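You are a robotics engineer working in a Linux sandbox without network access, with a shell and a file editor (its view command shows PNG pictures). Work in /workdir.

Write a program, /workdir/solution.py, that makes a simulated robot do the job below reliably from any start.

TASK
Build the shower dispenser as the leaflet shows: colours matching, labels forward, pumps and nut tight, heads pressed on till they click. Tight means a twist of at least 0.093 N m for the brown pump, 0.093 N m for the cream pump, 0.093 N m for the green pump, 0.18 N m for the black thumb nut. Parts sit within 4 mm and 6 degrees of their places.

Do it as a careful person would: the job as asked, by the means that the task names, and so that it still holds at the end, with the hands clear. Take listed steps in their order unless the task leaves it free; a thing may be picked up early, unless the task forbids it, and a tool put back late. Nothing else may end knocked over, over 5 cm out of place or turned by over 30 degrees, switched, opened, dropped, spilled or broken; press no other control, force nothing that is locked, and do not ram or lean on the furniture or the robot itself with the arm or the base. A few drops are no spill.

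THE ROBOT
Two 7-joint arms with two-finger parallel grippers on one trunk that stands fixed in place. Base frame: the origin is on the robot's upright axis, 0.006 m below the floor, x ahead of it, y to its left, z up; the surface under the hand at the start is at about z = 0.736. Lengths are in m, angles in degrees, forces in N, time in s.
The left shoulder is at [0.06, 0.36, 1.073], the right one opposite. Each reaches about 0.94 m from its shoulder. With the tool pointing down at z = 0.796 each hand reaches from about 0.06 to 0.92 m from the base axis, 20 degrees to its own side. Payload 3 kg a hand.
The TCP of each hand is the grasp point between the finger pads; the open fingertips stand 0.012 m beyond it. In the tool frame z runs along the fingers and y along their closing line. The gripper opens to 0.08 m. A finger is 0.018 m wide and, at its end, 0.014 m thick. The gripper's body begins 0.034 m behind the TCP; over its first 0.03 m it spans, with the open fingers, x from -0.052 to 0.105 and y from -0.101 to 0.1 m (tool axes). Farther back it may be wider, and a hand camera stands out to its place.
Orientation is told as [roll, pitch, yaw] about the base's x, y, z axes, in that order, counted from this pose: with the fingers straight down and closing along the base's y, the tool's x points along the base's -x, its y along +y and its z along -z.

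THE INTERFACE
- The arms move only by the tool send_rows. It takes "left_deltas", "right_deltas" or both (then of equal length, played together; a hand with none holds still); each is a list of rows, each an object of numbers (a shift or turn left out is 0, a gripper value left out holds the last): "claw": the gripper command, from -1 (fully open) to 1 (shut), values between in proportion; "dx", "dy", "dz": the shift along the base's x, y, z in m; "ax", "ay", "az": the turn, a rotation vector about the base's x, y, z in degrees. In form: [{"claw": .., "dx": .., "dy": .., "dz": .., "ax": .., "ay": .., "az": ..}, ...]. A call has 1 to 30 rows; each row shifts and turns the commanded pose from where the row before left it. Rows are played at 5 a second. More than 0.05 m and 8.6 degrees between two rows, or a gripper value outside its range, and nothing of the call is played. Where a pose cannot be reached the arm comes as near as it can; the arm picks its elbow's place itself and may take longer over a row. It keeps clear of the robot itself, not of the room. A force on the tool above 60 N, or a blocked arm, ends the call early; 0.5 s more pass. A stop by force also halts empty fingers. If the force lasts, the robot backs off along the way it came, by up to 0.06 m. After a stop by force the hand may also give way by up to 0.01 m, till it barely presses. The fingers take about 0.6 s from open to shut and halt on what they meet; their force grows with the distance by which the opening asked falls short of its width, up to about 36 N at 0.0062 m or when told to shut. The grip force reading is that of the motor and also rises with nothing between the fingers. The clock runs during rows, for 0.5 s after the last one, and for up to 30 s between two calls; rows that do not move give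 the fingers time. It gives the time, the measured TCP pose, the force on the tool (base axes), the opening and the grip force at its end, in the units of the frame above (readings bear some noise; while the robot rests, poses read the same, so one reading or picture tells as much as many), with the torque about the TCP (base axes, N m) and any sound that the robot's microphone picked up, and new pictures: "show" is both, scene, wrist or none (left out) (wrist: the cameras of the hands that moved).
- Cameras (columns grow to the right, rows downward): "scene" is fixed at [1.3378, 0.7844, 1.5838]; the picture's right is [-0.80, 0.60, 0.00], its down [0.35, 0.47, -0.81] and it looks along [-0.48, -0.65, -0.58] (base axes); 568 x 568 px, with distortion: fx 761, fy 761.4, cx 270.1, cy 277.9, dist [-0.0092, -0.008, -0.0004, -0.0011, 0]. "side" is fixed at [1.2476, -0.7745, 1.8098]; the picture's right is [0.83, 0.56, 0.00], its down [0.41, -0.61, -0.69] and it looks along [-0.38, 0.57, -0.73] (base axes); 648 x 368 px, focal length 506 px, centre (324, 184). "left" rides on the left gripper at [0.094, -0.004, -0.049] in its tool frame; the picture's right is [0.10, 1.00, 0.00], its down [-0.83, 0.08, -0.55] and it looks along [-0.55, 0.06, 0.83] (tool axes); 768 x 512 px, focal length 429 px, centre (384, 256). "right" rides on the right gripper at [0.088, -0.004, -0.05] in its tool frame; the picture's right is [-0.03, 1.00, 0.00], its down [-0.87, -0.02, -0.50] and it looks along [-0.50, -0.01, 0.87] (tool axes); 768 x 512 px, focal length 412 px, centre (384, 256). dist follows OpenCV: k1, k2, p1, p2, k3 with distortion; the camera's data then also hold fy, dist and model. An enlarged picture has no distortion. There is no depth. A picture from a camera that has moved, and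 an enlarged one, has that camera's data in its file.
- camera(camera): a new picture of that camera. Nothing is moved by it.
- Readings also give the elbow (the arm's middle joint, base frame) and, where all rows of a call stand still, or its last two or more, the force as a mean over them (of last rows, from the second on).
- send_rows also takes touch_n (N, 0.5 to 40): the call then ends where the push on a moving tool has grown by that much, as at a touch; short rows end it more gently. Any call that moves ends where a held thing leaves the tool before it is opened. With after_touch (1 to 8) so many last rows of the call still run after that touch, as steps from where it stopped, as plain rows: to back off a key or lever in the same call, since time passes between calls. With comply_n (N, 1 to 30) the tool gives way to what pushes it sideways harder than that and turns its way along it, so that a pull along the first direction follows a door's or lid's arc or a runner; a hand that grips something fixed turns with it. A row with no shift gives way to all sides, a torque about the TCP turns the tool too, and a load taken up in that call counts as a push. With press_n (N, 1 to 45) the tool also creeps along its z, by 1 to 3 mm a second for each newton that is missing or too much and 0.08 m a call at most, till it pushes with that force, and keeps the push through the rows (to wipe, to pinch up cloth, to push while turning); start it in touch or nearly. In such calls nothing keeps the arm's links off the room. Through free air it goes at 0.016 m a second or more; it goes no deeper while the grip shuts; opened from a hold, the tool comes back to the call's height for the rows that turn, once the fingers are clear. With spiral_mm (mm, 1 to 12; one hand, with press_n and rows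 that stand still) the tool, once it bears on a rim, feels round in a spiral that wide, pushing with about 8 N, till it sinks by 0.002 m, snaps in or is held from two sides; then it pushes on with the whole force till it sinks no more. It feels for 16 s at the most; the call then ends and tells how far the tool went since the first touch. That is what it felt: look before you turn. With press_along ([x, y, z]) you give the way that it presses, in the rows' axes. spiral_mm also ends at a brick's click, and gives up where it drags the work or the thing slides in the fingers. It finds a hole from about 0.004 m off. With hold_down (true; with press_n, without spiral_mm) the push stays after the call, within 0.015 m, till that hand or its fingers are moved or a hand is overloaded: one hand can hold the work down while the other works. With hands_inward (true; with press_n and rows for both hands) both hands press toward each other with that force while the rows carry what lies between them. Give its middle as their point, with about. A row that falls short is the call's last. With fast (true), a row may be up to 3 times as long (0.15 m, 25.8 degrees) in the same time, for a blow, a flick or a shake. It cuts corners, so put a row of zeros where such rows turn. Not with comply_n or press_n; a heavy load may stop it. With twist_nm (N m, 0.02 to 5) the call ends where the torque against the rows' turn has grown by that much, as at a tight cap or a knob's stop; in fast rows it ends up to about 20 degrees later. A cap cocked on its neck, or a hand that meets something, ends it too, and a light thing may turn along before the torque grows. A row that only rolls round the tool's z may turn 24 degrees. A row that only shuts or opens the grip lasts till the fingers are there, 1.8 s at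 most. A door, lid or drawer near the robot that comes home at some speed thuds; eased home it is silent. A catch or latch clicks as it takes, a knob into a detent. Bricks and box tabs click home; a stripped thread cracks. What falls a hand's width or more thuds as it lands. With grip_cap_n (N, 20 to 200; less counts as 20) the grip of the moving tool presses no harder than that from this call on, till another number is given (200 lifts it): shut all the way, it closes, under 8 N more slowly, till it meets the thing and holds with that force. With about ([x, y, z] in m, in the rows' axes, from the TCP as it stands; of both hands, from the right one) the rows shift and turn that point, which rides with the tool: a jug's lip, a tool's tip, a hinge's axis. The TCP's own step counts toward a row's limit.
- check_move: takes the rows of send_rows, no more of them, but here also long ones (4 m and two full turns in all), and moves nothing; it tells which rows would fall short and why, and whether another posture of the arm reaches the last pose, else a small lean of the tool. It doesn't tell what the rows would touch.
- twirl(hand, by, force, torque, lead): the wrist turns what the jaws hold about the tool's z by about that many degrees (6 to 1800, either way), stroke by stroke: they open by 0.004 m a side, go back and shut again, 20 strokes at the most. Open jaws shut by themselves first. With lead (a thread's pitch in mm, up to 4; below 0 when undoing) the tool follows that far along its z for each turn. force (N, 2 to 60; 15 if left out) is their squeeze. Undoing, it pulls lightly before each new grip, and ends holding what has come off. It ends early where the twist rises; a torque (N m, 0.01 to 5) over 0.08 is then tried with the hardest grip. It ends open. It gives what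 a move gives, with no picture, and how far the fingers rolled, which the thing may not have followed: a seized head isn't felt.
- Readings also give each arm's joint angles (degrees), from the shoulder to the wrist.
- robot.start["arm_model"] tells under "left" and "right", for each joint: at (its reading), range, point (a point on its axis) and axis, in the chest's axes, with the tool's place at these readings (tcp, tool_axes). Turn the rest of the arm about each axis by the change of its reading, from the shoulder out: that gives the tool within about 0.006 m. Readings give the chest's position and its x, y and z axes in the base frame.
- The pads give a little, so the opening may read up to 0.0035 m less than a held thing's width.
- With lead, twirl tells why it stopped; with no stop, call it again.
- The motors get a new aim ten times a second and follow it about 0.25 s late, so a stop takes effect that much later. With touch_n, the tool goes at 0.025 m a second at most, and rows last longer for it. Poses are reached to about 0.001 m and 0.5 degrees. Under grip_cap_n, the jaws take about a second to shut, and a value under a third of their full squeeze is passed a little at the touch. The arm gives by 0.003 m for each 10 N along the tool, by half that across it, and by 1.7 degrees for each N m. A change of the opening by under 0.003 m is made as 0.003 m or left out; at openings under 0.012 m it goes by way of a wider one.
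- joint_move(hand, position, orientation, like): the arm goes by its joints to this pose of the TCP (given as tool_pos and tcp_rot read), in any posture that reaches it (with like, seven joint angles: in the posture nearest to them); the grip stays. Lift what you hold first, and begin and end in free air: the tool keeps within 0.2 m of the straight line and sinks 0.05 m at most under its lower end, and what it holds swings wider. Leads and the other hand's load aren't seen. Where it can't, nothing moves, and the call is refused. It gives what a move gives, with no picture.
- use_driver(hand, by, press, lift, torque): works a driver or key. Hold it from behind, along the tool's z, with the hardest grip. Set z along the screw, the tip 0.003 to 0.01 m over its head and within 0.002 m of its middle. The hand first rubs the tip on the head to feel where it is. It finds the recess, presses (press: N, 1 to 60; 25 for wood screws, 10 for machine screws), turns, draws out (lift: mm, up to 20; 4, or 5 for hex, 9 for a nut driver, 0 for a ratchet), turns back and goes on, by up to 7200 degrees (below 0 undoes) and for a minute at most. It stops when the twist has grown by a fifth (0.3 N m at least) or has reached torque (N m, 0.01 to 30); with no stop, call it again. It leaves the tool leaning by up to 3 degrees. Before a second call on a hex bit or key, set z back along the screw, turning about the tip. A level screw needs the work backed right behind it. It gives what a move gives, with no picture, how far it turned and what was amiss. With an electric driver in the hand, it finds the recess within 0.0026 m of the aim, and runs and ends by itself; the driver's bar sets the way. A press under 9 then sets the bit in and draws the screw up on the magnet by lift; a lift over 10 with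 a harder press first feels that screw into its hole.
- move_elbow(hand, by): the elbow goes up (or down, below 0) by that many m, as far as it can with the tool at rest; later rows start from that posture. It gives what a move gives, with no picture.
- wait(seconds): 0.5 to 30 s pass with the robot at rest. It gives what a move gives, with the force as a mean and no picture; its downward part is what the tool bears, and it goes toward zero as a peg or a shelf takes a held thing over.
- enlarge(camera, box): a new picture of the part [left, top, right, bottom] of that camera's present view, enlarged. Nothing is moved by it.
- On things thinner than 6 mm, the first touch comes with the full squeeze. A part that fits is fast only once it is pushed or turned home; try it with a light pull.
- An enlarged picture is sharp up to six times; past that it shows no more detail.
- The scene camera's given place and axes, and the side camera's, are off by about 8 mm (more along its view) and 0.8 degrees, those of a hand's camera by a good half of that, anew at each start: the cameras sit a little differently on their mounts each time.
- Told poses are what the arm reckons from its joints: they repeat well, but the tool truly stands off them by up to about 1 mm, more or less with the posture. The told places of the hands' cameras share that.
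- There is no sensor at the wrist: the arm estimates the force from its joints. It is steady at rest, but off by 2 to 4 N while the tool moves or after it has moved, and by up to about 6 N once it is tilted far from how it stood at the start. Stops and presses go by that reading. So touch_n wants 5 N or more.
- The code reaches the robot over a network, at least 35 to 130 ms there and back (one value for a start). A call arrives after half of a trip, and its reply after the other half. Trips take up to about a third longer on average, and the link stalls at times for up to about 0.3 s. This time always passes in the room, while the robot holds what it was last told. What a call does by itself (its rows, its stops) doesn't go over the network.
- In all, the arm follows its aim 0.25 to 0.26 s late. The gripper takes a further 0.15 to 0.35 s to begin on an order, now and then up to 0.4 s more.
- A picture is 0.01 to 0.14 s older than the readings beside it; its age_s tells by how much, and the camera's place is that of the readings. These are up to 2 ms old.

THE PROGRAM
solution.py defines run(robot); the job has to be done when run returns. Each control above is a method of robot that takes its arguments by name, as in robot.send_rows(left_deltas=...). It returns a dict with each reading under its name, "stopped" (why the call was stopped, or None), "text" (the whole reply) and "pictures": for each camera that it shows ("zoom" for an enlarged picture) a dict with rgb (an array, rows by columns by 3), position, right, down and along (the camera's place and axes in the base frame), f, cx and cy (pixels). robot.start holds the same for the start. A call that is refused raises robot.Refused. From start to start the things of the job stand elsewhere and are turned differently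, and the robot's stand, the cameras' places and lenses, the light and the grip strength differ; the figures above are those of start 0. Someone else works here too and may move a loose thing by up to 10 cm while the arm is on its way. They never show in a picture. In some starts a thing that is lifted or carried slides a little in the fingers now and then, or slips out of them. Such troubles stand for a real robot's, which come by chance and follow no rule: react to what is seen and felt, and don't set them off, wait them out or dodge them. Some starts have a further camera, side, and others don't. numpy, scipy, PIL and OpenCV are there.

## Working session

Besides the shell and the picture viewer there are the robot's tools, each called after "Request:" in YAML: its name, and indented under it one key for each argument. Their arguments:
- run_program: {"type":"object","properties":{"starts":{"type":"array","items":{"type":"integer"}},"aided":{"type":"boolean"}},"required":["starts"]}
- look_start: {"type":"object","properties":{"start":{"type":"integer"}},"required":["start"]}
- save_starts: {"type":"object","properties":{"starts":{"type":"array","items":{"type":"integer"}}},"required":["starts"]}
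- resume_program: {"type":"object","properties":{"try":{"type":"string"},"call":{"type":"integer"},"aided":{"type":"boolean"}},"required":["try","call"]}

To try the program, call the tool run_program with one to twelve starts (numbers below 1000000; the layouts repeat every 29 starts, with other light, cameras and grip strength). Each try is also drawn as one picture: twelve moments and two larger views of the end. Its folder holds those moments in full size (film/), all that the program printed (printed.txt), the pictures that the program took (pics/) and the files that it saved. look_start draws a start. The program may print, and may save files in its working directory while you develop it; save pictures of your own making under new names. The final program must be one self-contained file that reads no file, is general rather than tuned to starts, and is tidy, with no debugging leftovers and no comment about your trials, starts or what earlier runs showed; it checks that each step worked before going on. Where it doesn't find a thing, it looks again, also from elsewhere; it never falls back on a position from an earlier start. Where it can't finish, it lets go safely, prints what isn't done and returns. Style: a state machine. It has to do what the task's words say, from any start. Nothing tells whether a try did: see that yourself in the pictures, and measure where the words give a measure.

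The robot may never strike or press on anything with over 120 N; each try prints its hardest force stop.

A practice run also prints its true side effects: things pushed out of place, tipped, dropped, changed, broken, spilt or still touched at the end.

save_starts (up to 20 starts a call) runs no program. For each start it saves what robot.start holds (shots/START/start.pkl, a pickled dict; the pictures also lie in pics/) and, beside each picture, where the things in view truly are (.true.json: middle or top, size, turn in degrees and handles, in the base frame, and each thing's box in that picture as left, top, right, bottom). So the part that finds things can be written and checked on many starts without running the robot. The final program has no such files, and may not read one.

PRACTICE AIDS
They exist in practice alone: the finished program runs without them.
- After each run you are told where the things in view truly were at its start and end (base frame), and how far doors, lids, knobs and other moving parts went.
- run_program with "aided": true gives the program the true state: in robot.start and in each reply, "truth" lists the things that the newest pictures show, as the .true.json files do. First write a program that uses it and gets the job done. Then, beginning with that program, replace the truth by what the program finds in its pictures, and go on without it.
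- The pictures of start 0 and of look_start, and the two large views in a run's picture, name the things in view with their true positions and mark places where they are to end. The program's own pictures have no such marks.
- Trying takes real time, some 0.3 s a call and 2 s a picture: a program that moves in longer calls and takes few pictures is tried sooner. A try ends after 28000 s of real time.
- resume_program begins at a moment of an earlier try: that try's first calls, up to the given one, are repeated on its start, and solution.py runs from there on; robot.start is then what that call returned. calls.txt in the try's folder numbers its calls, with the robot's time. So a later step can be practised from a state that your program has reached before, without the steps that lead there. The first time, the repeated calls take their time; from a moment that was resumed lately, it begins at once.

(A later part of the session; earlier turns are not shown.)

```bash
cd /workdir && cat src/c_vision.py
```

```text
from b_models import *
# ---------------------------------------------------------------- pictures

class Mount:
    """What is known of one camera: the correction of its told place, and how it shows the board and the table."""

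    def __init__(self):
        self.pose, self.board, self.wood = np.eye(4), np.log([110, 125, 110]), np.array([0.4, 0.24, -0.2])


class View:
    """A picture with its camera."""

    def __init__(self, picture, mount=None, tool=None, width=None):
        self.rgb, self.f = np.ascontiguousarray(picture["rgb"]), picture["f"]
        self.centre = np.array([picture["cx"], picture["cy"]]) - 0.5
        self.size = np.array(self.rgb.shape[1::-1])
        axes = np.array([picture["right"], picture["down"], picture["along"]]).T
        self.told = pose(Rotation.from_matrix(axes).as_matrix(), picture["position"])
        self.mount, self.slack, self.tool, self.width = mount or Mount(), np.zeros(6), tool, width
        self.blinds = [] if tool is None else [Body(gripper_shape(width), tool)]

    @cached_property
    def smooth(self):
        return cv2.GaussianBlur(self.rgb.astype(np.float32), (0, 0), 0.8)

    @property
    def pose(self):
        return nudged(self.told @ self.mount.pose, self.slack)

    @property
    def eye(self):
        return self.pose[:3, 3]

    def project(self, points):
        """Pixels and depths of points."""
        place = self.pose
        local = (points - place[:3, 3]) @ place[:3, :3]
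        return self.centre + self.f * local[..., :2] / np.maximum(local[..., 2:], 1e-3), local[..., 2]

    def within(self, pixels, border=4):
        return ((pixels > border) & (pixels < self.size - 1 - border)).all(-1)

    def sees(self, points, bodies=(), swell=1 * MM):
        seen, eye = self.within(self.project(points)[0]), self.eye
        for body, margin in [(b, 3 * MM) for b in self.blinds] + [(b, swell) for b in bodies]:
            seen[seen] = ~body.hides(points[seen], eye, margin)
        return seen

    def colours(self, points):
        return sample(self.smooth, self.project(points)[0])

    def balance(self, board, wood):
        """Takes the colours at these points of the board and of the table as the measure of all others."""
        if len(board) > 20:
            self.mount.board = np.median(np.log(self.colours(board) + 8), axis=0)
        self.board = self.mount.board
        if len(board) > 20 and len(wood) > 20:
            self.mount.wood = np.median(self.hues(wood), axis=1)
        self.wood = self.mount.wood

    def hues(self, points):
        """Light, redness and blueness at these points, as logarithms against the board's."""
        red, green, blue = np.moveaxis(np.log(self.colours(points) + 8) - self.board, -1, 0)
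        return (red + green + blue) / 3, red - green, blue - green

    def shows(self, colour, points):
        """How likely it is that this colour is what shows at each point."""
        (light, red, blue), (wood_light, wood_red, wood_blue) = self.hues(points), self.wood
        margins = {"green": (-0.08 - red - blue, 0.05 - red, 0.02 - blue),
                   "brown": (red - max(0.2, wood_red - 0.03), (wood_light - 0.15 - light) / 3),
                   "cream": ((light - 0.1) / 3, 0.55 * (wood_red - wood_blue) + 0.04 - red + blue, red + blue - 0.03),
                   "black": ((-0.12 - light) / 3, red + blue - 0.08, blue + 0.05),
                   "steel": (red + blue - 0.07, blue + 0.04, red - 0.02),
                   "blue": (blue - 0.08, 0.04 - red)}[colour]
        return special.expit(np.array(margins) / 0.02).prod(0)

    def fingertips(self):
        """The trace of the camera's own fingertips, which does not depend on where the arm stands."""
        rigid = copy.copy(self)
        rigid.slack, rigid.blinds = np.zeros(6), []
        return traces(Body(fingertip_shape(self.width), self.tool), [rigid])

    @cached_property
    def edge_distances(self):
        """For eight directions, the distance from each pixel to an edge that runs that way, in quarter pixels."""
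        roots = 2 * np.sqrt(cv2.GaussianBlur(self.smooth, (0, 0), 0.7) + 15)
        grey = unit(roots)
        slopes = [cv2.Sobel(roots, -1, *order, scale=0.25) for order in ((1, 0), (0, 1))]
        gx, gy = (2.4 * g - 1.4 * grey * (g * grey).sum(-1, keepdims=True) for g in slopes)
        double = ((gx + 1j * gy) ** 2).mean(-1)
        slope = 100 * np.sqrt(double)
        edges = cv2.Canny(slope.real.astype(np.int16), slope.imag.astype(np.int16), 35, 75, L2gradient=True) > 0
        way = np.angle(-double, deg=True) / 2
        maps = [cv2.distanceTransform(np.uint8(~edges | (np.abs(wrap(way - 22.5 * k, 180)) > 24)), cv2.DIST_L2, 3)
                for k in range(8)]
        return np.uint8(np.minimum(maps, 63) * 4)

    def edges(self, pixels, normals, reach):
        """Offsets along the normals to the likeliest edge within reach pixels, and how clear each is (0 to 1)."""
        steps = np.arange(-np.ceil(reach) - 2, np.ceil(reach) + 2.5)
        aside = np.array([-1.5, 0, 1.5])[:, None, None, None] * (normals[:, ::-1] * [1, -1])[:, None]
        strips = sample(self.smooth, pixels[:, None] + steps[:, None] * normals[:, None] + aside)
        middle = strips.mean(0)
        across = contrast(middle[:, 2:], middle[:, :-2])
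        sideways = contrast(strips[0], strips[2])[:, 2:-2] / 1.5
        before, here, after = across[:, :-2], across[:, 1:-1], across[:, 2:]
        strength = here / np.sqrt(middle[:, 2:-2].mean(-1) + 15)
        clear = ((here >= before) & (here > after) & (here > 1.7 * sideways)) * strength ** 2 / (strength ** 2 + 0.4)
        best = (clear * (1 + 0.1 * np.log1p(strength)) * np.exp(-(steps[2:-2] / reach) ** 2)).argmax(1)
        a, b, c, clear = (values[np.arange(len(best)), best] for values in (before, here, after, clear))
        return steps[best + 2] + np.clip(0.5 * (a - c) / np.minimum(a - 2 * b + c, -1e-6), -0.5, 0.5), clear


def sample(image, pixels):
    flat = np.clip(pixels, -9999, 9999).reshape(-1, 2).astype(np.float32)
    padded = np.vstack([flat, np.zeros((256 - len(flat) % 256, 2), np.float32)]).reshape(-1, 256, 2)
    values = cv2.remap(image, padded, None, cv2.INTER_LINEAR, borderMode=cv2.BORDER_REPLICATE)
    return values.reshape((-1,) + image.shape[2:])[:len(flat)].reshape(pixels.shape[:-1] + image.shape[2:])


def contrast(a, b):
    """How much two colours differ; a change of hue counts for more than a change of light."""
    change, grey = a - b, a + b + 1
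    light = np.einsum("...k,...k", change, grey) ** 2 / np.einsum("...k,...k", grey, grey)
    return np.sqrt(np.maximum(light + 6 * (np.einsum("...k,...k", change, change) - light), 0) / 3)


class Trace:
    """The edges of a body that a view should show."""

    def __init__(self, body, view, others=(), most=400):
        self.body, self.view = body, view
        shape, eye = body.shape, apply(inverse(body.pose), view.eye)
        index = np.flatnonzero(shape.outline(eye))
        index = index[view.within(view.project(apply(body.pose, shape.points[index]))[0])]
        stride = len(index) // most + 1
        index = index[::stride]
        index = index[~shape.hides(shape.points[index], eye)]
        self.index = index[view.sees(apply(body.pose, shape.points[index]), [b for b in others if b is not body])]
        sight = unit(eye - shape.points[self.index])
        self.lengths = shape.lengths[self.index] * norm(np.cross(shape.tangents[self.index], sight))

    def match(self, reach, growth=1.0):
        """Seeks each edge within reach metres of where it should be."""
        body, view = self.body, self.view
        self.points = apply(body.pose, body.shape.points[self.index] * growth)
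        self.pixels, depths = view.project(self.points)
        ahead = view.project(self.points + 1e-4 * body.shape.tangents[self.index] @ body.pose[:3, :3].T)[0]
        self.normals = unit(ahead - self.pixels)[:, ::-1] * [1, -1]
        self.reach = float(np.clip(reach * view.f / np.median(depths), 1.5, 40))
        self.offsets, self.clear = view.edges(self.pixels, self.normals, self.reach)
        spread = 0.35 * self.reach
        self.weights = self.lengths * self.clear / (1 + (self.offsets / spread) ** 2) / (spread + 0.5) ** 2
        slant = ((self.pixels - view.centre) * self.normals).sum(1) / view.f
        self.slopes = np.c_[self.normals, -slant] * (view.f / depths[:, None]) @ view.pose[:3, :3].T
        return self

    def rates(self, origin):
        """Pixels of offset for each unit of a shift, and of a turn about origin."""
        return np.c_[self.slopes, np.cross(self.points - origin, self.slopes)]

    @property
    def hits(self):
        return self.clear * np.exp(-(self.offsets / (0.75 * self.reach)) ** 2)


def traces(body, views, others=(), most=400):
    return [trace for trace in (Trace(body, view, others, most) for view in views) if len(trace.index) > 5]


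def agreement(body, views, others=(), reach=1.5 * MM):
    """The share of the body's edges that the views confirm."""
    matched = [trace.match(reach) for trace in traces(body, views, others)]
    return sum(t.hits @ t.lengths for t in matched) / (sum(t.lengths.sum() for t in matched) + 5)


def likeness(shape, poses, moves, views, others=(), blur=3 * MM):
    """A quick guess of agreement() for each of many poses near one place, after each of these moves."""
    centre = apply(poses, shape.middle).mean(0)
    falloff = np.arange(256, dtype=np.float32) / 4
    hits, total = np.zeros((len(poses), len(moves))), np.full(len(poses), 1e-6)
    for view in views:
        middle, depth = view.project(centre)
        if depth < 0.03 or not view.within(middle, -shape.radius * view.f / depth):
            continue
        eyes = apply(inverse(poses), view.eye)
        weights = shape.outline(eyes) * shape.lengths * np.sqrt(1.001 - (unit(eyes) @ shape.tangents.T) ** 2)
        sums, count = weights.sum(1), 64
        marks = (np.cumsum(sums) - sums)[:, None] + sums[:, None] * (np.arange(count) + 0.5) / count
        index = np.searchsorted(np.cumsum(weights), marks) % weights.shape[1]
        points = apply(poses, shape.points[index])
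        pixels = view.project(points)[0]
        ahead = view.project(apply(poses, (shape.points + 1e-4 * shape.tangents)[index]))[0]
        way = np.round(heading(ahead - pixels) / 22.5).astype(np.int32) % 8
        seen = view.sees(points.reshape(-1, 3), others).reshape(index.shape).astype(np.float32)
        spots = pixels.round().astype(np.int32) @ np.int32([1, view.size[0]]) + way * np.int32(view.size.prod())
        steps = (view.project(centre + moves)[0] - middle).round().astype(np.int32) @ np.int32([1, view.size[0]])
        near = np.exp(-(falloff * np.float32(depth / (blur * view.f))) ** 2)
        for some in np.array_split(range(len(poses)), hits.size // 5000 + 1):
            found = near[view.edge_distances.take(spots[some, :, None] + steps, mode="clip")]
            hits[some] += (seen[some, None] @ found)[:, 0]
        total += seen.sum(1)
    return hits / (0.7 * total + 0.3 * total.max() + 5)[:, None]


def likeliest(shape, poses, moves, *sight):
    scores = likeness(shape, poses, moves, *sight) - norm(moves)
    which, move = np.unravel_index(scores.argmax(), scores.shape)
    return shift(moves[move]) @ poses[which]


# How far a body may be off its supposed pose, along and about three axes.
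FREE = (0.01, 0.01, 0.01, 0.3, 0.3, 0.3)
LEVEL = (0.01, 0.01, 1e-6, 1e-6, 1e-6, 0.3)
NUDGED = (0.003, 0.003, 1e-6, 1e-6, 1e-6, 0.05)
SHIFTED = (0.003, 0.003, 0.0003, 1e-6, 1e-6, 1e-6)
PINCHED = np.array([0.002, 0.001, 0.002, 0.02, 0.005, 0.05])


def fit(body, views, reaches, others=(), freedom=FREE, axes=np.eye(3), stretch=False, riders=()):
    """Moves a body, with the riders on it, till its edges lie on those of the views.

    reaches: how far edges are sought (mm), round by round. With stretch the body may also seem larger or
    smaller than its shape; gives that factor.
    """
    first, growth = body.pose, 1.0
    both = np.kron(np.eye(2), axes)
    prior = np.eye(7) * (400 if stretch else 1e14)
    prior[:6, :6] = both @ np.diag(np.array(freedom) ** -2.0) @ both.T
    for reach in reaches:
        shown = [trace for member in (body, *riders) for trace in traces(member, views, others)]
        for _ in range(2):
            normal, pull, origin = prior.copy(), prior[:, :6] @ difference(body.pose, first), body.pose[:3, 3]
            for trace in shown:
                trace.match(reach * MM, growth)
                rates = np.c_[trace.rates(origin), (trace.slopes * (trace.points - origin)).sum(1)]
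                normal += rates.T @ (rates * trace.weights[:, None])
                pull += rates.T @ (trace.weights * trace.offsets)
            step = np.linalg.solve(normal, pull)
            growth += step[6]
            body.move(step, riders)
    return growth


# ---------------------------------------------------------------- the fixture

TABLE_HEIGHT = 0.736
SLACK = np.array([0.5 * MM] * 3 + [0.001] * 3)


def find_board(views):
    """A rough pose of the work board: the large oblong that is darker than the wood round it, and about as green
    as that or greener, depending on the light."""
    cell, greenness = 0.008, np.array([0.07, 0, -0.07, -0.15])
    xs, ys = np.arange(0.1, 1.3, cell), np.arange(-1.0, 1.0, cell)
    floor = np.stack(np.meshgrid(xs, ys, [TABLE_HEIGHT], indexing="ij"), -1)
    votes = counts = np.zeros(floor.shape[:2] + greenness.shape)
    for view in views:
        pixels = view.project(floor)[0]
        seen = view.within(pixels)
        colour = np.log(sample(cv2.blur(view.smooth, (5, 5)), pixels) + 4)
        green, light = colour[..., 1] - colour[..., 0], colour[..., 0]
        if seen.sum() > 500:
            wood = seen & (light >= np.percentile(light[seen], 60))
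            green, light = green - np.median(green[wood]), light - np.median(light[wood])
            votes = votes + seen * np.where((green > greenness) & (light < -0.25) & (light > -1.4), 1, -1)
            counts = counts + seen
    votes = np.float32(votes / np.maximum(counts, 1))
    patch = np.stack(np.meshgrid(*[np.arange(-55, 56) * cell] * 2, [0], indexing="ij"), -1)[:, :, 0]
    half = np.array([np.ptp(BOARD_X), np.ptp(BOARD_Y)]) * MM / 2
    best = (-np.inf, None)
    for yaw in range(0, 180, 2):
        outside = (np.abs(patch @ turn(Z, yaw)[:3, :2]) - half).max(-1)
        mask = (outside < 0) * 1.0 - ((outside > 0.01) & (outside < 0.06))
        score = cv2.filter2D(votes, -1, np.float32(mask / np.abs(mask).sum()), borderType=cv2.BORDER_CONSTANT)
        score = (score + 1.5 * np.minimum(greenness, 0)).max(-1)
        if score.max() > best[0]:
            best = (score.max(), shift(floor.reshape(-1, 3)[score.argmax()]) @ turn(Z, yaw))
    return best[1] if best[0] > 0.2 else None


def calibrate(fixture, views, tips, reaches):
    """Fits the cameras' places and the fixture's pose and size to its edges and the fingertips'. Gives its growth."""
    mounts = list({id(view.mount): view.mount for view in views}.values())
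    growth = 1.0
    for reach in reaches:
        shown = traces(fixture, views, most=900)
        slack = SLACK if reach < 4 else SLACK / 100
        spreads = np.concatenate([[0.02, 0.02, 0.02, 1e-7, 1e-7, 0.1, 0.05]]
                                 + [[0.004] * 3 + [0.01] * 3] * len(mounts) + [slack] * len(shown))
        for _ in range(2):
            normal = np.diag(spreads ** -2.0)
            pull = -normal @ np.concatenate([np.zeros(7)] + [difference(np.eye(4), m.pose) for m in mounts]
                                            + [trace.view.slack for trace in shown])
            for k, trace in enumerate(shown):
                trace.match(reach * MM, growth)
                camera, origin = trace.view.pose, fixture.pose[:3, 3]
                own = -trace.rates(camera[:3, 3])
                rates = np.c_[trace.rates(origin), (trace.slopes * (trace.points - origin)).sum(1),
                              own @ np.kron(np.eye(2), camera[:3, :3]), own]
                at = np.r_[0:7, 7 + 6 * mounts.index(trace.view.mount) + np.arange(6),
                           7 + 6 * (len(mounts) + k) + np.arange(6)]
                normal[np.ix_(at, at)] += rates.T @ (rates * trace.weights[:, None])
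                pull[at] += rates.T @ (trace.weights * trace.offsets)
            for trace in tips:
                camera = trace.match(MM).view.pose
                rates = -trace.rates(camera[:3, 3]) @ np.kron(np.eye(2), camera[:3, :3])
                at = 7 + 6 * mounts.index(trace.view.mount) + np.arange(6)
                normal[np.ix_(at, at)] += rates.T @ (rates * trace.weights[:, None])
                pull[at] += rates.T @ (trace.weights * trace.offsets)
            step = np.linalg.solve(normal, pull)
            fixture.pose, growth = nudged(fixture.pose, step), growth * (1 + step[6])
            steps = step[7:].reshape(-1, 6)
            for mount, move in zip(mounts, steps):
                mount.pose = mount.pose @ nudged(np.eye(4), move)
            for trace, move in zip(shown, steps[len(mounts):]):
                trace.view.slack = trace.view.slack + move
    return growth


def seat_camera(tips):
    """Shifts a hand's camera till it sees its own fingertips, and their dark pads, where they are.
    Gives whether it does see them."""
    body, mount = tips[0].body, tips[0].view.mount
    mount.pose = np.eye(4)
    depths, moves = box([0], [0], np.arange(-24, 25) * MM), box(*[np.arange(-14, 14, 0.5) * MM] * 2, [0])
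    offsets = depths[:, None] + moves
    score = -(norm(offsets) / 0.045) ** 2 * len(tips)
    for view, place in ((trace.view, trace.body.pose) for trace in tips):
        axes, spots = view.pose[:3, :3].T, apply(place, pad_spots(view.width))
        pad, *round_it = np.log(view.colours(spots[:, :, None, None] + offsets @ axes).mean(-1) + 8)
        score += 0.5 * np.clip((round_it - pad).min(1) / 0.4, 0, 1).mean(0)
        score += likeness(body.shape, shift(depths @ axes) @ place, moves @ axes, [view], blur=0.6 * MM)
    seen = score.max() > 0.6 * len(tips)
    mount.pose = shift(-offsets.reshape(-1, 3)[score.argmax()] * seen)
    return seen


def find_fixture(rough, views):
    """The fixture and the kit's scale, or None. This calibrates the cameras of the views."""
    shown = [trace for view in views for trace in view.fingertips()]
    by_hand = [list(group) for _, group in itertools.groupby(shown, lambda trace: trace.view.mount)]
    for least, scale in itertools.product((0.68, 0.55), (1.0, 1.06, 0.95)):
        for view in views:
            view.slack = np.zeros(6)
        tips = sum(filter(seat_camera, by_hand), [])
        board = Body(board_shape(scale), rough @ shift([0, -np.mean(BOARD_Y) * MM, 0]))
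        for reaches in ((35, 25, 18), (15, 12, 8, 5)):
            scale *= calibrate(board, views, tips, reaches)
            board.shape = board_shape(scale)
        shape = fixture_shape(scale)
        ways = [Body(shape, about(board.middle, turn(Z, yaw)) @ board.pose) for yaw in (0, 180)]
        fixture = max(ways, key=lambda body: agreement(body, views, reach=5 * MM))
        for reaches in ((8, 6, 4), (3, 2, 1.2)):
            scale *= calibrate(fixture, views, tips, reaches)
            fixture.shape = fixture_shape(scale)
        if agreement(fixture, views) > least:
            return fixture, scale
    return None


# ---------------------------------------------------------------- the things round the board

def edge_support(starts, ends, views):
    """How well the views show a straight edge between each of these pairs of points."""
    points = np.linspace(*np.broadcast_arrays(starts, ends), 24)
    hits = total = 0
    for view in views:
        pixels = view.project(points)[0]
        seen = view.within(pixels)
        way = np.round(heading(pixels[-1] - pixels[0]) / 22.5).astype(int) % 8
        column, row = np.moveaxis(np.clip(pixels.round(), 0, view.size - 1).astype(int), -1, 0)
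        hits = hits + (seen * np.exp(-(view.edge_distances[way, row, column] / 8) ** 2)).sum(0)
        total = total + seen.sum(0)
    return hits / (total + 20)


def find_leaflet(table, views):
    """The leaflet on its stand behind the board, or None. table is the fixture's frame, lowered to the table's top."""
    feet = table @ shift(box([0], np.arange(0.125, 0.3, 0.002), [0]))[:, None] @ turn(Z, np.arange(-15, 15, 0.5))
    support = edge_support(apply(feet, -0.17 * X), apply(feet, 0.17 * X), views)
    foot = feet[np.unravel_index(support.argmax(), support.shape)]
    middles, _, scales = box(np.arange(-0.2, 0.2, 0.002), [0], np.arange(0.85, 1.3, 0.006)).T
    places = foot @ shift(np.outer(middles, X) - np.outer(scales, (LEAFLET_SIDE[0][0] + 1) * MM * Y))
    face = [(side * LEAFLET_HALF, *LEAFLET_SIDE[k]) for side, k in ((-1, 0), (-1, 1), (1, 1), (1, 0))]
    corners = apply(places, np.multiply.outer(scales * MM, face))
    support = np.cbrt((edge_support(corners[:, :-1], corners[:, 1:], views) + 0.03).prod(1))
    best = (support * scales).argmax()
    leaflet = Body(leaflet_shape(scales[best]), places[best])
    leaflet.shape = leaflet_shape(scales[best] * fit(leaflet, views, (4, 3), freedom=LEVEL, stretch=True))
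    return leaflet if support[best] > 0.25 else None


def find_basket(table, views):
    """The basket, by its rim round the blue cloth in it."""
    cells = box(np.arange(-0.9, 0.9, 0.01), np.arange(-0.4, 0.4, 0.01), [0.04])
    blue = np.zeros(len(cells))
    for view in (view for view in views if view.tool is not None):
        blue += view.sees(apply(table, cells)) * (view.shows("blue", apply(table, cells)) - 0.5)
    if (blue > 0).sum() < 30:
        return None
    cloth = np.median(cells[blue > 0], axis=0) * [1, 1, 0]
    offsets, heights, best = np.arange(0.08, 0.2, 0.0015), np.arange(0.072, 0.105, 0.002), (0, None)
    for yaw in np.arange(-10, 11):
        place = table @ shift(cloth) @ turn(Z, yaw)
        sides, middles = place @ turn(Z, [0, 90, 180, 270]), box(offsets, [0], heights)
        support = edge_support(apply(sides, middles - 0.08 * Y), apply(sides, middles + 0.08 * Y), views)
        likely = np.abs(offsets - np.array([0.12, 0.155, 0.12, 0.155])[:, None]) < 0.04
        support = (support.reshape(4, len(offsets), -1) + 0.3 * offsets[:, None]) * likely[..., None]
        score = support.max(1).sum(0)
        if score.max() > best[0]:
            east, north, west, south = offsets[support[..., score.argmax()].argmax(1)] + 2 * MM
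            shape = basket_shape((east + west) / 2 / MM, (north + south) / 2 / MM, heights[score.argmax()] / MM + 1)
            best = (score.max(), Body(shape, place @ shift([(east - west) / 2, (north - south) / 2, 0])))
    return best[1]
```

```bash
cd /workdir && cmp solution.py final_v3.py && echo same; printf 'def run(robot):\n    print(robot.start["clock"])\n' > solution.py; ls runs | tail -12; cat src/d_scene.py
```

```text
same
063_start5009
063_start5010
063_start5011
063_start5012
063_start5013
063_start5014
063_start5015
065_start5012
066_start5012
067_start5012
068_start5012
069_start5009
from c_vision import *
# ---------------------------------------------------------------- the scene

LEGIBLE = 0.1  # the least contrast of a bottle's printed name


class Obstacles:
    """Points to keep clear of, above a ground whose height is given by a function."""

    FAR = 0.025

    def __init__(self, points, ground=lambda points: -1):
        self.points, self.ground = points, ground
        self.tree = cKDTree(points, balanced_tree=False, compact_nodes=False)

    def close_by(self):
        """The same obstacles, quicker to ask since gaps are told only up to a few millimetres."""
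        other = copy.copy(self)
        other.FAR = 6 * MM
        return other

    def gaps(self, centres, radii):
        """The least gap that each group of balls leaves."""
        distance = self.tree.query(centres, distance_upper_bound=np.max(radii) + self.FAR, eps=0.02)[0]
        return (np.minimum(distance, centres[..., 2] - self.ground(centres)) - radii).min(-1, initial=self.FAR)


class Part(Body):
    """A loose part of the kit. Its pose is None while it is not known where it is."""

    def __init__(self, kind, colour, shape):
        super().__init__(shape)
        self.kind, self.colour, self.name = kind, colour, f"{colour} {kind}"
        self.round, self.faced = kind in ("pump", "nut"), kind != "bottle"
        self.handled = self.fastened = self.done = self.sought = False
        self.tries, self.last_seen, self.hope = 0, None, None
        self.clarity = 0.45 if self.name == "green head" else 0.62
        self.core = (shape.solids[0].min(0) + shape.solids[0].max(0)) / 2

    @property
    def centre(self):
        return apply(self.pose, self.core)

    def lose(self):
        self.last_seen, self.pose = self.centre, None

    def lies(self):
        """The orientations in which the part can rest, as poses that put its core at the origin."""
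        side = turn(X, 90)
        ways = {"bottle": [(np.eye(4), 90, 10), (side, 360, 10), (turn(X, 55), 360, 15)],
                "pump": [(side, 360, 6), (turn(X, 79), 360, 6), (np.eye(4), 1, 1)],
                "plate": [(np.eye(4), 360, 4), (turn(X, 171), 360, 4)],
                "nut": [(np.eye(4), 1, 1), (side, 180, 20)],
                "head": [(way, 360, 15) for way in [*turn(X, [0, -25, 25, 180]), *side @ turn(Z, [-76, 76])]]}
        turns = [turn(Z, np.arange(0, span, step)) @ way for way, span, step in ways[self.kind]]
        return np.concatenate(turns) @ shift(-self.core)


class Scene:
    """What is known about the things on the table."""

    def __init__(self):
        self.fixture = self.holder = self.leaflet = self.basket = None
        self.parts, self.order = {}, COLOURS
        self.random, self.mishaps, self.eased = np.random.default_rng(0), [], []

    @property
    def furniture(self):
        return [body for body in (self.fixture, self.holder, self.leaflet, self.basket) if body]

    def furnish(self, fixture, scale):
        self.fixture = Body(Shape(*bench_pieces(), scale, spacing=4, grain=3), fixture.pose)
        self.holder = Body(Shape(*holder_pieces(), scale, spacing=3, grain=3), fixture.pose)
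        self.unit = scale * MM
        self.table = fixture.pose @ shift(-Z * BOARD_DEPTH * self.unit)
        for kind, make in PART_SHAPES.items():
            shape = make(scale)
            for colour in {"plate": ["steel"], "nut": ["black"]}.get(kind, COLOURS):
                self.parts[kind, colour] = Part(kind, colour, shape)

    def at(self, millimetres):
        """Points of the fixture."""
        return apply(self.fixture.pose, np.asarray(millimetres) * self.unit)

    def seat(self, part):
        """The pose of a part in the finished dispenser."""
        if part.kind in ("plate", "nut"):
            point = {"plate": [0, POCKETS[1, 1], POST[2]], "nut": POST + Z * PLATE}[part.kind]
        else:
            point = POCKETS[self.order.index(part.colour)] + Z * SEAT_HEIGHTS[part.kind]
        return self.holder.pose @ shift(np.array(point) * self.unit)

    def misfit(self, part):
        """By how many millimetres a part is beside its seat and above it, and by how many degrees tilted and turned."""
        local = inverse(self.seat(part)) @ part.pose
        point = (POST[1] - POCKETS[1, 1]) * Y * (part.kind == "plate")
        offset = apply(local, point * self.unit) / self.unit - point
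        return norm(offset[:2]), offset[2], tilt(local), 0 if part.round else abs(heading(local[:3, 0]))

    def bodies(self, without=()):
        bodies = *self.furniture, *self.parts.values()
        return [body for body in bodies if body.pose is not None and body not in without]

    def loose(self):
        return [part for part in self.parts.values() if part.pose is not None and not part.done]

    def supposing(self, places):
        """A copy of the scene in which some parts have these other places, or none."""
        other = copy.copy(self)
        other.parts = {key: copy.copy(part) if part in places else part for key, part in self.parts.items()}
        for part, place in places.items():
            other.parts[part.kind, part.colour].pose = place
        return other

    def holds(self, point):
        """Whether a point lies over the holder or a hole of the rack."""
        over_holder = (np.abs(apply(inverse(self.holder.pose), point)[:2]) < np.array([95, 45]) * self.unit).all()
        return over_holder or norm(self.at(RACK_HOLES) - point).min() < 0.015

    def dread(self, tools):
        """A cost for tool poses like those at which something has gone wrong; infinite if that happened twice."""
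        count = sum(np.exp(-apart(tools, mishap, 0.03, 25) ** 2) for mishap in self.mishaps if tools.size)
        return np.where(count > 1.4, np.inf, 1.2 * count)

    def ground(self, points, overhang=0):
        """The height of the board, for points up to so many millimetres beyond its edge, or else of the table."""
        if self.fixture is None:
            return TABLE_HEIGHT + 0.29
        x, y = np.moveaxis((points - self.fixture.pose[:3, 3]) @ self.fixture.pose[:3, :2] / self.unit, -1, 0)
        inside = (np.abs(x) < BOARD_X[1] + overhang) & (y > BOARD_Y[0] - overhang) & (y < BOARD_Y[1] + overhang)
        return np.where(inside, self.fixture.pose[2, 3], self.table[2, 3])

    def obstacles(self, without=()):
        skins = [apply(body.pose, body.shape.skin) for body in self.bodies(without)]
        return Obstacles(np.vstack(skins + [np.zeros((1, 3))]), self.ground)

    def clearance(self, points, without=(), most=0.015):
        """The least gap from each group of points to the bodies; below zero where it sinks into one."""
        return np.min([body.clearances(points, most).min(-1) for body in self.bodies(without)], axis=0)

    def balance(self, view):
        if self.fixture is None:
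            return view
        board = self.at(box(np.linspace(*BOARD_X, 90), np.linspace(*BOARD_Y, 36), [2]))
        wood = self.at(box(np.linspace(-400, 400, 60), (-260, -230, -200, -185, 125, 140, 155), [2 - BOARD_DEPTH]))
        view.balance(*(spots[view.sees(spots, self.bodies())] for spots in (board, wood)))
        return view

    # -- finding parts

    def tint(self, colour, points, views, others, doubt=0.1):
        """How surely each point shows this colour in all views that see it."""
        total = count = 0
        for view in views:
            seen = view.sees(points, others)
            total, count = total + seen * np.sqrt(view.shows(colour, points)), count + seen
        return (total / (count + doubt)) ** 2

    def seeds(self, part, views, near, radius):
        """Places where the part may rest, since its colour stands out just above them; the likeliest first."""
        size, height = {"bottle": (0.02, 0.024), "plate": (0.04, 0.004)}.get(part.kind, (0.01, 0.012))
        step, others = size / 2.5, self.bodies([part])
        span = np.arange(-radius, radius, step)
        cells = box(span, span, [0]) + near
        cells[:, 2] = self.ground(cells, 45 * (part.kind == "plate"))
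        tint = np.zeros(len(cells))
        local = np.abs(apply(inverse(self.table), cells)[:, :2]) / [0.42, 0.26]
        remoteness = np.clip(local.max(1), 1, None)
        close = (local < [1.6, 1.35]).all(1)
        tint[close] = self.tint(part.colour, cells[close] + height * Z, views, others, 1.0)
        tint = tint.reshape(len(span), -1)
        blob = ndimage.gaussian_filter(tint, 1.3) - 0.9 * ndimage.gaussian_filter(tint, 5)
        peaks = np.flatnonzero((blob == ndimage.maximum_filter(blob, 7)) & (blob > 0.025))
        seeds = list(cells[peaks[np.argsort(-blob.ravel()[peaks] / remoteness[peaks] ** 3)]])
        perches = list(self.at(RACK_HOLES + Z * TUBE_END)) * (part.kind == "pump")
        if part.handled:
            tops = thinned(self.obstacles([part, self.leaflet, self.basket]).points, 0.006)
            tops = tops[(tops[:, 2] > self.ground(tops) + 0.01) & (norm((tops - near)[:, :2]) < radius)]
            tint = self.tint(part.colour, tops + height * Z, views, others, 1.0)
            perches += list(thinned(tops[np.argsort(-tint)[:min(30, (tint > 0.15).sum())]], 0.03)[:3])
        return seeds[:1] + perches + seeds[1:24]

    def lift(self, part):
        """How far the part is above the ground."""
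        corners = apply(part.pose, part.shape.corners)
        return np.percentile(corners[:, 2] - self.ground(corners), 3)

    def sunk(self, part, place, depth):
        """Whether a part at this place would be that deep in the furniture or in what is already built."""
        if part.kind == "bottle" and self.holds(place[:3, 3]):
            return False
        return self.clearance(apply(place, part.shape.solids[0]), [part] + self.loose()) < -depth

    def credit(self, part, views):
        """How well the views bear out the part's outline and colour at its pose."""
        if self.lift(part) < -5 * MM or self.sunk(part, part.pose, 4.5 * MM):
            return 0
        others, solid = self.bodies([part]), part.shape.solids[0]
        inner = apply(part.pose, part.core + 0.6 * (solid - part.core)[::len(solid) // 40 + 1])
        inner[:, 2] = np.maximum(inner[:, 2], self.ground(inner) + 3 * MM)
        sights = np.array([view.sees(inner, others) for view in views])
        seen, lone = sights.any(0), sights.any(1).sum() < min(2, len(views))
        tint = self.tint(part.colour, inner[seen], views, others).mean() if seen.any() else 0
        return agreement(part, views, others) * min(1 - 0.25 * lone, 0.4 + 1.5 * tint, 0.6 + seen.mean())

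    def bore_shows(self, head, views):
        """Whether the upper end of a head is dark in its middle, as its underside is."""
        end = (HEAD + 0.5 if tilt(head.pose) < 90 else -0.5)
        points = apply(head.pose, np.vstack([ring(1, end, sides=8), ring(7, end, sides=8)]) * self.unit)
        lights = [view.hues(points)[0] for view in views if view.sees(points, self.bodies(), 0).all()]
        return sum(np.median(light[8:]) - light[:8].mean() - 0.2 for light in lights) > 0

    def seems_flipped(self, part, views):
        """Whether a head or the nut, whose outlines hardly tell it, lies the other way up than supposed."""
        upward = part.pose[2, 2]
        if part.kind == "head" and abs(upward) > 0.7:
            return self.bore_shows(part, views) == (upward > 0)
        return part.kind == "nut" and abs(upward) > 0.95 and 2.8 * MM < -upward * self.lift(part) < 7 * MM

    def refine(self, part, guess, views):
        """Fits the part from a close guess. Gives its credit and its pose."""
        part.pose, others = guess, self.bodies([part])
        fit(part, views, (4, 2.5, 1.5), others)
        if self.seems_flipped(part, views):
            part.pose = part.pose @ about(part.core, turn(Y, 180))
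            fit(part, views, (4, 2.5, 1.5), others)
        return self.credit(part, views), part.pose

    def nozzle_guesses(self, head, views):
        """A head's pose, turned round its axis in the few ways in which the views best bear out its nozzle."""
        poses = head.pose @ turn(Z, np.arange(0, 360, 3))
        scores = likeness(head.shape, poses, box(*[(-MM, 0, MM)] * 3), views, self.bodies([head]), 1.2 * MM).max(1)
        peaks = np.flatnonzero(scores == ndimage.maximum_filter(scores, 5, mode="wrap"))
        return poses[peaks[np.argsort(-scores[peaks])[:4]]]

    def settle(self, part, guess, views):
        """Like refine(), from a rough guess."""
        for blur in (4 * MM, 3 * MM):
            spins = self.random.normal(size=(60, 3)) * 2.2 * blur / part.shape.radius * (np.arange(60) > 0)[:, None]
            poses = about(apply(guess, part.core), pose(Rotation.from_rotvec(spins).as_matrix())) @ guess
            guess = likeliest(part.shape, poses, box(*[np.arange(-2, 3) * 0.7 * blur] * 3), views,
                              self.bodies([part]), blur)
        return self.refine(part, guess, views)

    def guesses(self, part, seed, views):
        """The three best poses for a part that rests near the seed, each with its score."""
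        lies, found = part.lies(), []
        blur, count = {"bottle": (4.5 * MM, 7), "plate": (5 * MM, 14)}.get(part.kind, (3 * MM, 4))
        moves = box(*[np.arange(-count, count + 1) * blur] * 2, [0])
        poses = shift(seed - np.outer(apply(lies, part.shape.corners)[..., 2].min(1), Z)) @ lies
        scores = likeness(part.shape, poses, moves, views, self.bodies([part]), blur)
        for _ in range(3):
            which, move = np.unravel_index(scores.argmax(), scores.shape)
            found.append((scores[which, move], shift(moves[move]) @ poses[which]))
            scores[norm(difference(poses, poses[which])[:, 3:]) < 0.7] = 0
        return [(score, place) for score, place in found if not self.sunk(part, place, 0.01)]

    def find(self, part, views):
        """Seeks a part: round where it should be, or else all over the table. Tells whether it was found."""
        before, found = part.pose, [(0.7 * part.clarity, None)]
        seeds = self.seeds(part, views, *((self.fixture.middle, 0.65) if before is None else (part.centre, 0.15)))
        if before is not None:
            credit, place = self.refine(part, before, views)
            found.append((credit + 0.04, place))
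        if part.handled and found[-1][0] < part.clarity:
            found += [self.refine(part, shift(rise * MM * Z) @ self.seat(part), views) for rise in (0, 5, 10)]
        for first in range(0, len(seeds), 4):
            guesses = [guess for seed in seeds[first:first + 4] for guess in self.guesses(part, seed, views)]
            guesses.sort(key=lambda guess: -guess[0])
            found += [self.settle(part, guess, views) for score, guess in guesses[:4]
                      if score > max(0.8 * guesses[0][0], 0.2)]
            if max(credit for credit, _ in found) > part.clarity:
                break
        part.pose = max(found, key=lambda item: item[0])[1]
        if part.kind == "head" and part.pose is not None:
            found = [self.refine(part, guess, views) for guess in (part.pose, *self.nozzle_guesses(part, views))]
            part.pose = max(found, key=lambda item: item[0])[1]
        if before is not None:
            part.last_seen = apply(before, part.core)
        if part.kind == "bottle":
            self.keep_face(part, before)
        if part.pose is not None and part.kind != "pump" and abs(self.lift(part)) < 3 * MM \
                and np.radians(tilt(part.pose)) * part.shape.radius < 3 * MM:
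            part.pose = about(part.centre, swing(part.pose[:3, 2], Z)) @ part.pose
            part.pose = shift(-Z * self.lift(part)) @ part.pose
        return part.pose is not None

    def follow(self, body, views, riders=()):
        """The step by which a body that slides on the table, with its riders, has moved from where it should be."""
        def tried(start, reaches, freedom, doubt):
            body.move(difference(before, start), riders)
            fit(body, views, reaches, others, freedom, riders=riders)
            found = agreement(body, views, others) - doubt, body.pose
            body.move(difference(body.pose, before), riders)
            return found

        others, before = self.bodies([body]), body.pose
        places = [(max(agreement(body, views, others), 0.4), before), tried(before, (4, 2.5, 1.5), NUDGED, 0)]
        if any(view.sees(apply(before, body.shape.points)).mean() > 0.3 for view in views):
            places += [tried(before @ shift(x * MM * X), (7, 4, 2.5, 1.5), LEVEL, 0.04) for x in (-6, 0, 6)]
            if max(score for score, _ in places) < 0.55:
                places.append(tried(before, (25, 15, 8, 4, 2), LEVEL, 0.15))
            if max(score for score, _ in places) < 0.55 and body is self.holder:
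                places.append(tried(self.scan(body, views, self.bodies([body, *riders])), (10, 6, 4, 2), LEVEL, 0.15))
        return difference(before, max(places, key=lambda item: item[0])[1])

    @staticmethod
    def scan(body, views, others):
        """A rough pose for a body that has been moved by up to a hand's width."""
        turns, found = about(body.middle, turn(Z, np.arange(-40, 41, 5))) @ body.pose, []
        moves = box(*[np.arange(-3, 4) * 6 * MM] * 2, [0])
        for offset in box(*[np.arange(-2, 3) * 42 * MM] * 2, [0]):
            scores = likeness(body.shape, shift(offset) @ turns, moves, views, others, 4 * MM)
            which, move = np.unravel_index(scores.argmax(), scores.shape)
            found.append((scores.max(), shift(offset + moves[move]) @ turns[which]))
        return max(found, key=lambda item: item[0])[1]

    def riders(self, body):
        """What stands on a piece of furniture and goes along when that slides."""
        built = [part for part in self.parts.values() if part.done]
        if body is not self.fixture:
            return built if body is self.holder else []
        lying = [part for part in self.loose() if self.lift(part) < 0.01]
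        return [self.holder] + built + [part for part in lying if self.ground(part.centre) > self.table[2, 3]]

    def track(self, views):
        """Follows the board and the holder, which slide when they are pushed. Grazing views misplace the board."""
        if any(angle(view.pose[:3, 2], -Z) < 55 for view in views):
            self.fixture.move(self.follow(self.fixture, views), self.riders(self.fixture))
        self.holder.move(self.follow(self.holder, views, self.riders(self.holder)), self.riders(self.holder))

    def opening(self, part):
        """A point just over the neck, stem or stud that takes a part."""
        if part.kind in ("plate", "nut"):
            return apply(self.holder.pose, np.r_[POST[:2], STUD_TOP + 2] * self.unit)
        height = MOUTH if part.kind == "pump" else SEAT_HEIGHTS["pump"] + STEM_TOP
        return apply(self.seat(self.parts["bottle", part.colour]), (height + 3) * Z * self.unit)

    def sight_seat(self, part, views):
        """The seat of a part in the hand, shifted to where the views show the neck, stem or stud that takes it."""
        scene = self.supposing({part: None})
        scene.track(views)
        if part.kind == "bottle":
            return self.seat(part)
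        taker = self.parts.get(({"pump": "bottle", "head": "pump"}.get(part.kind), part.colour))
        mate = Body(taker.shape, self.seat(taker)) if taker else Body(stud_shape(self.unit / MM), self.holder.pose)
        before = mate.middle
        fit(mate, views, (3, 2, 1, 0.6), scene.bodies([taker or self.holder]), SHIFTED)
        return shift((mate.middle - before) * [1, 1, 0]) @ self.seat(part)

    def review(self, views, subject):
        """Follows whatever else has moved, among the things that these views of a subject show well."""
        self.track(views)
        for part in (part for part in self.loose() if part is not subject):
            skin, others = apply(part.pose, part.shape.skin[::20]), self.bodies([part])
            in_view = all(view.sees(skin, others).mean() > 0.7 for view in views)
            if in_view and self.credit(part, views) < 0.6 * part.clarity:
                self.find(part, views)

    # -- print and colours

    def read_order(self, views):
        """Which colour goes into which pocket, by the tags on the holder's front."""
        tags = [apply(self.holder.pose, box(x + np.linspace(-20, 20, 9), [TAG_Y], (16, 31)) * self.unit)
                for x in POCKETS[:, 0]]
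        tints = {colour: [self.tint(colour, tag, views, self.bodies()).mean() for tag in tags] for colour in COLOURS}
        self.order = max(itertools.permutations(COLOURS),
                         key=lambda order: sum(tints[colour][k] for k, colour in enumerate(order)))

    @staticmethod
    def keep_face(bottle, before):
        """A bottle's label is still known to be on the same face only if the bottle is much where it was."""
        bottle.faced &= before is not None and bottle.pose is not None
        if bottle.faced:
            ways = bottle.pose @ turn(Z, SQUARE)
            changes = apart(ways, before, 0.015, 23)
            bottle.pose, bottle.faced = ways[changes.argmin()], bool(changes.min() < 1)

    def lettering(self, bottle, face, view):
        """How clearly a line of print stands out on a bottle's face, shadows apart; nan if the view cannot tell."""
        heights = np.arange(40, 78, 0.5)
        points = apply(face, box(np.arange(-13, 13, 0.5), [-BOTTLE_HALF], heights) * self.unit)
        rows = apply(face, box(np.linspace(-13, 13, 5), [-BOTTLE_HALF], np.add(LABEL_ROWS, (-2, 0, 2))) * self.unit)
        slant = angle(view.eye - rows.mean(0), -face[:3, 1])
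        if slant > 68 or not view.sees(rows, self.bodies([bottle])).all():
            return np.nan
        ink = view.hues(points)[0].reshape(-1, len(heights)) * (-4 if bottle.colour == "cream" else 1)
        lines = ndimage.uniform_filter1d(ndimage.white_tophat(ink, (1, 19)).mean(0), 3)
        below, name, above = np.interp(np.add.outer(LABEL_ROWS, np.arange(-2, 3)), heights, lines)
        strength = (name - np.maximum(below, above)).max()
        return strength if strength > LEGIBLE or (strength < LEGIBLE / 2 and slant < 64) else np.nan

    def read_label(self, bottle, views):
        """Turns a bottle's frame to where its label is. Gives the normals of the faces that still want a look:
        in the holder always the front one, and else those that may bear the label."""
        faces = bottle.pose @ turn(Z, SQUARE)
        strengths = np.fmax.reduce([[self.lettering(bottle, face, view) for face in faces] for view in views])
        unseen, read = np.isnan(strengths), (strengths > LEGIBLE).any()
        if read or unseen.sum() <= 1:
            bottle.pose, bottle.faced = faces[np.where(unseen, LEGIBLE, strengths).argmax()], True
        elif not unseen[0]:
            bottle.faced = False
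        front = unseen & (angle(faces[:, :3, 1], self.holder.pose[:3, 1]) < 45)
        in_doubt = front if front.any() and not read and self.holds(bottle.centre) else unseen & (not bottle.faced)
        return -faces[in_doubt, :3, 1]
```

Request:
resume_program:
  try: "063_start5012"
  call: 1

```text
start 5012: the simulator could not run this start; take another
```

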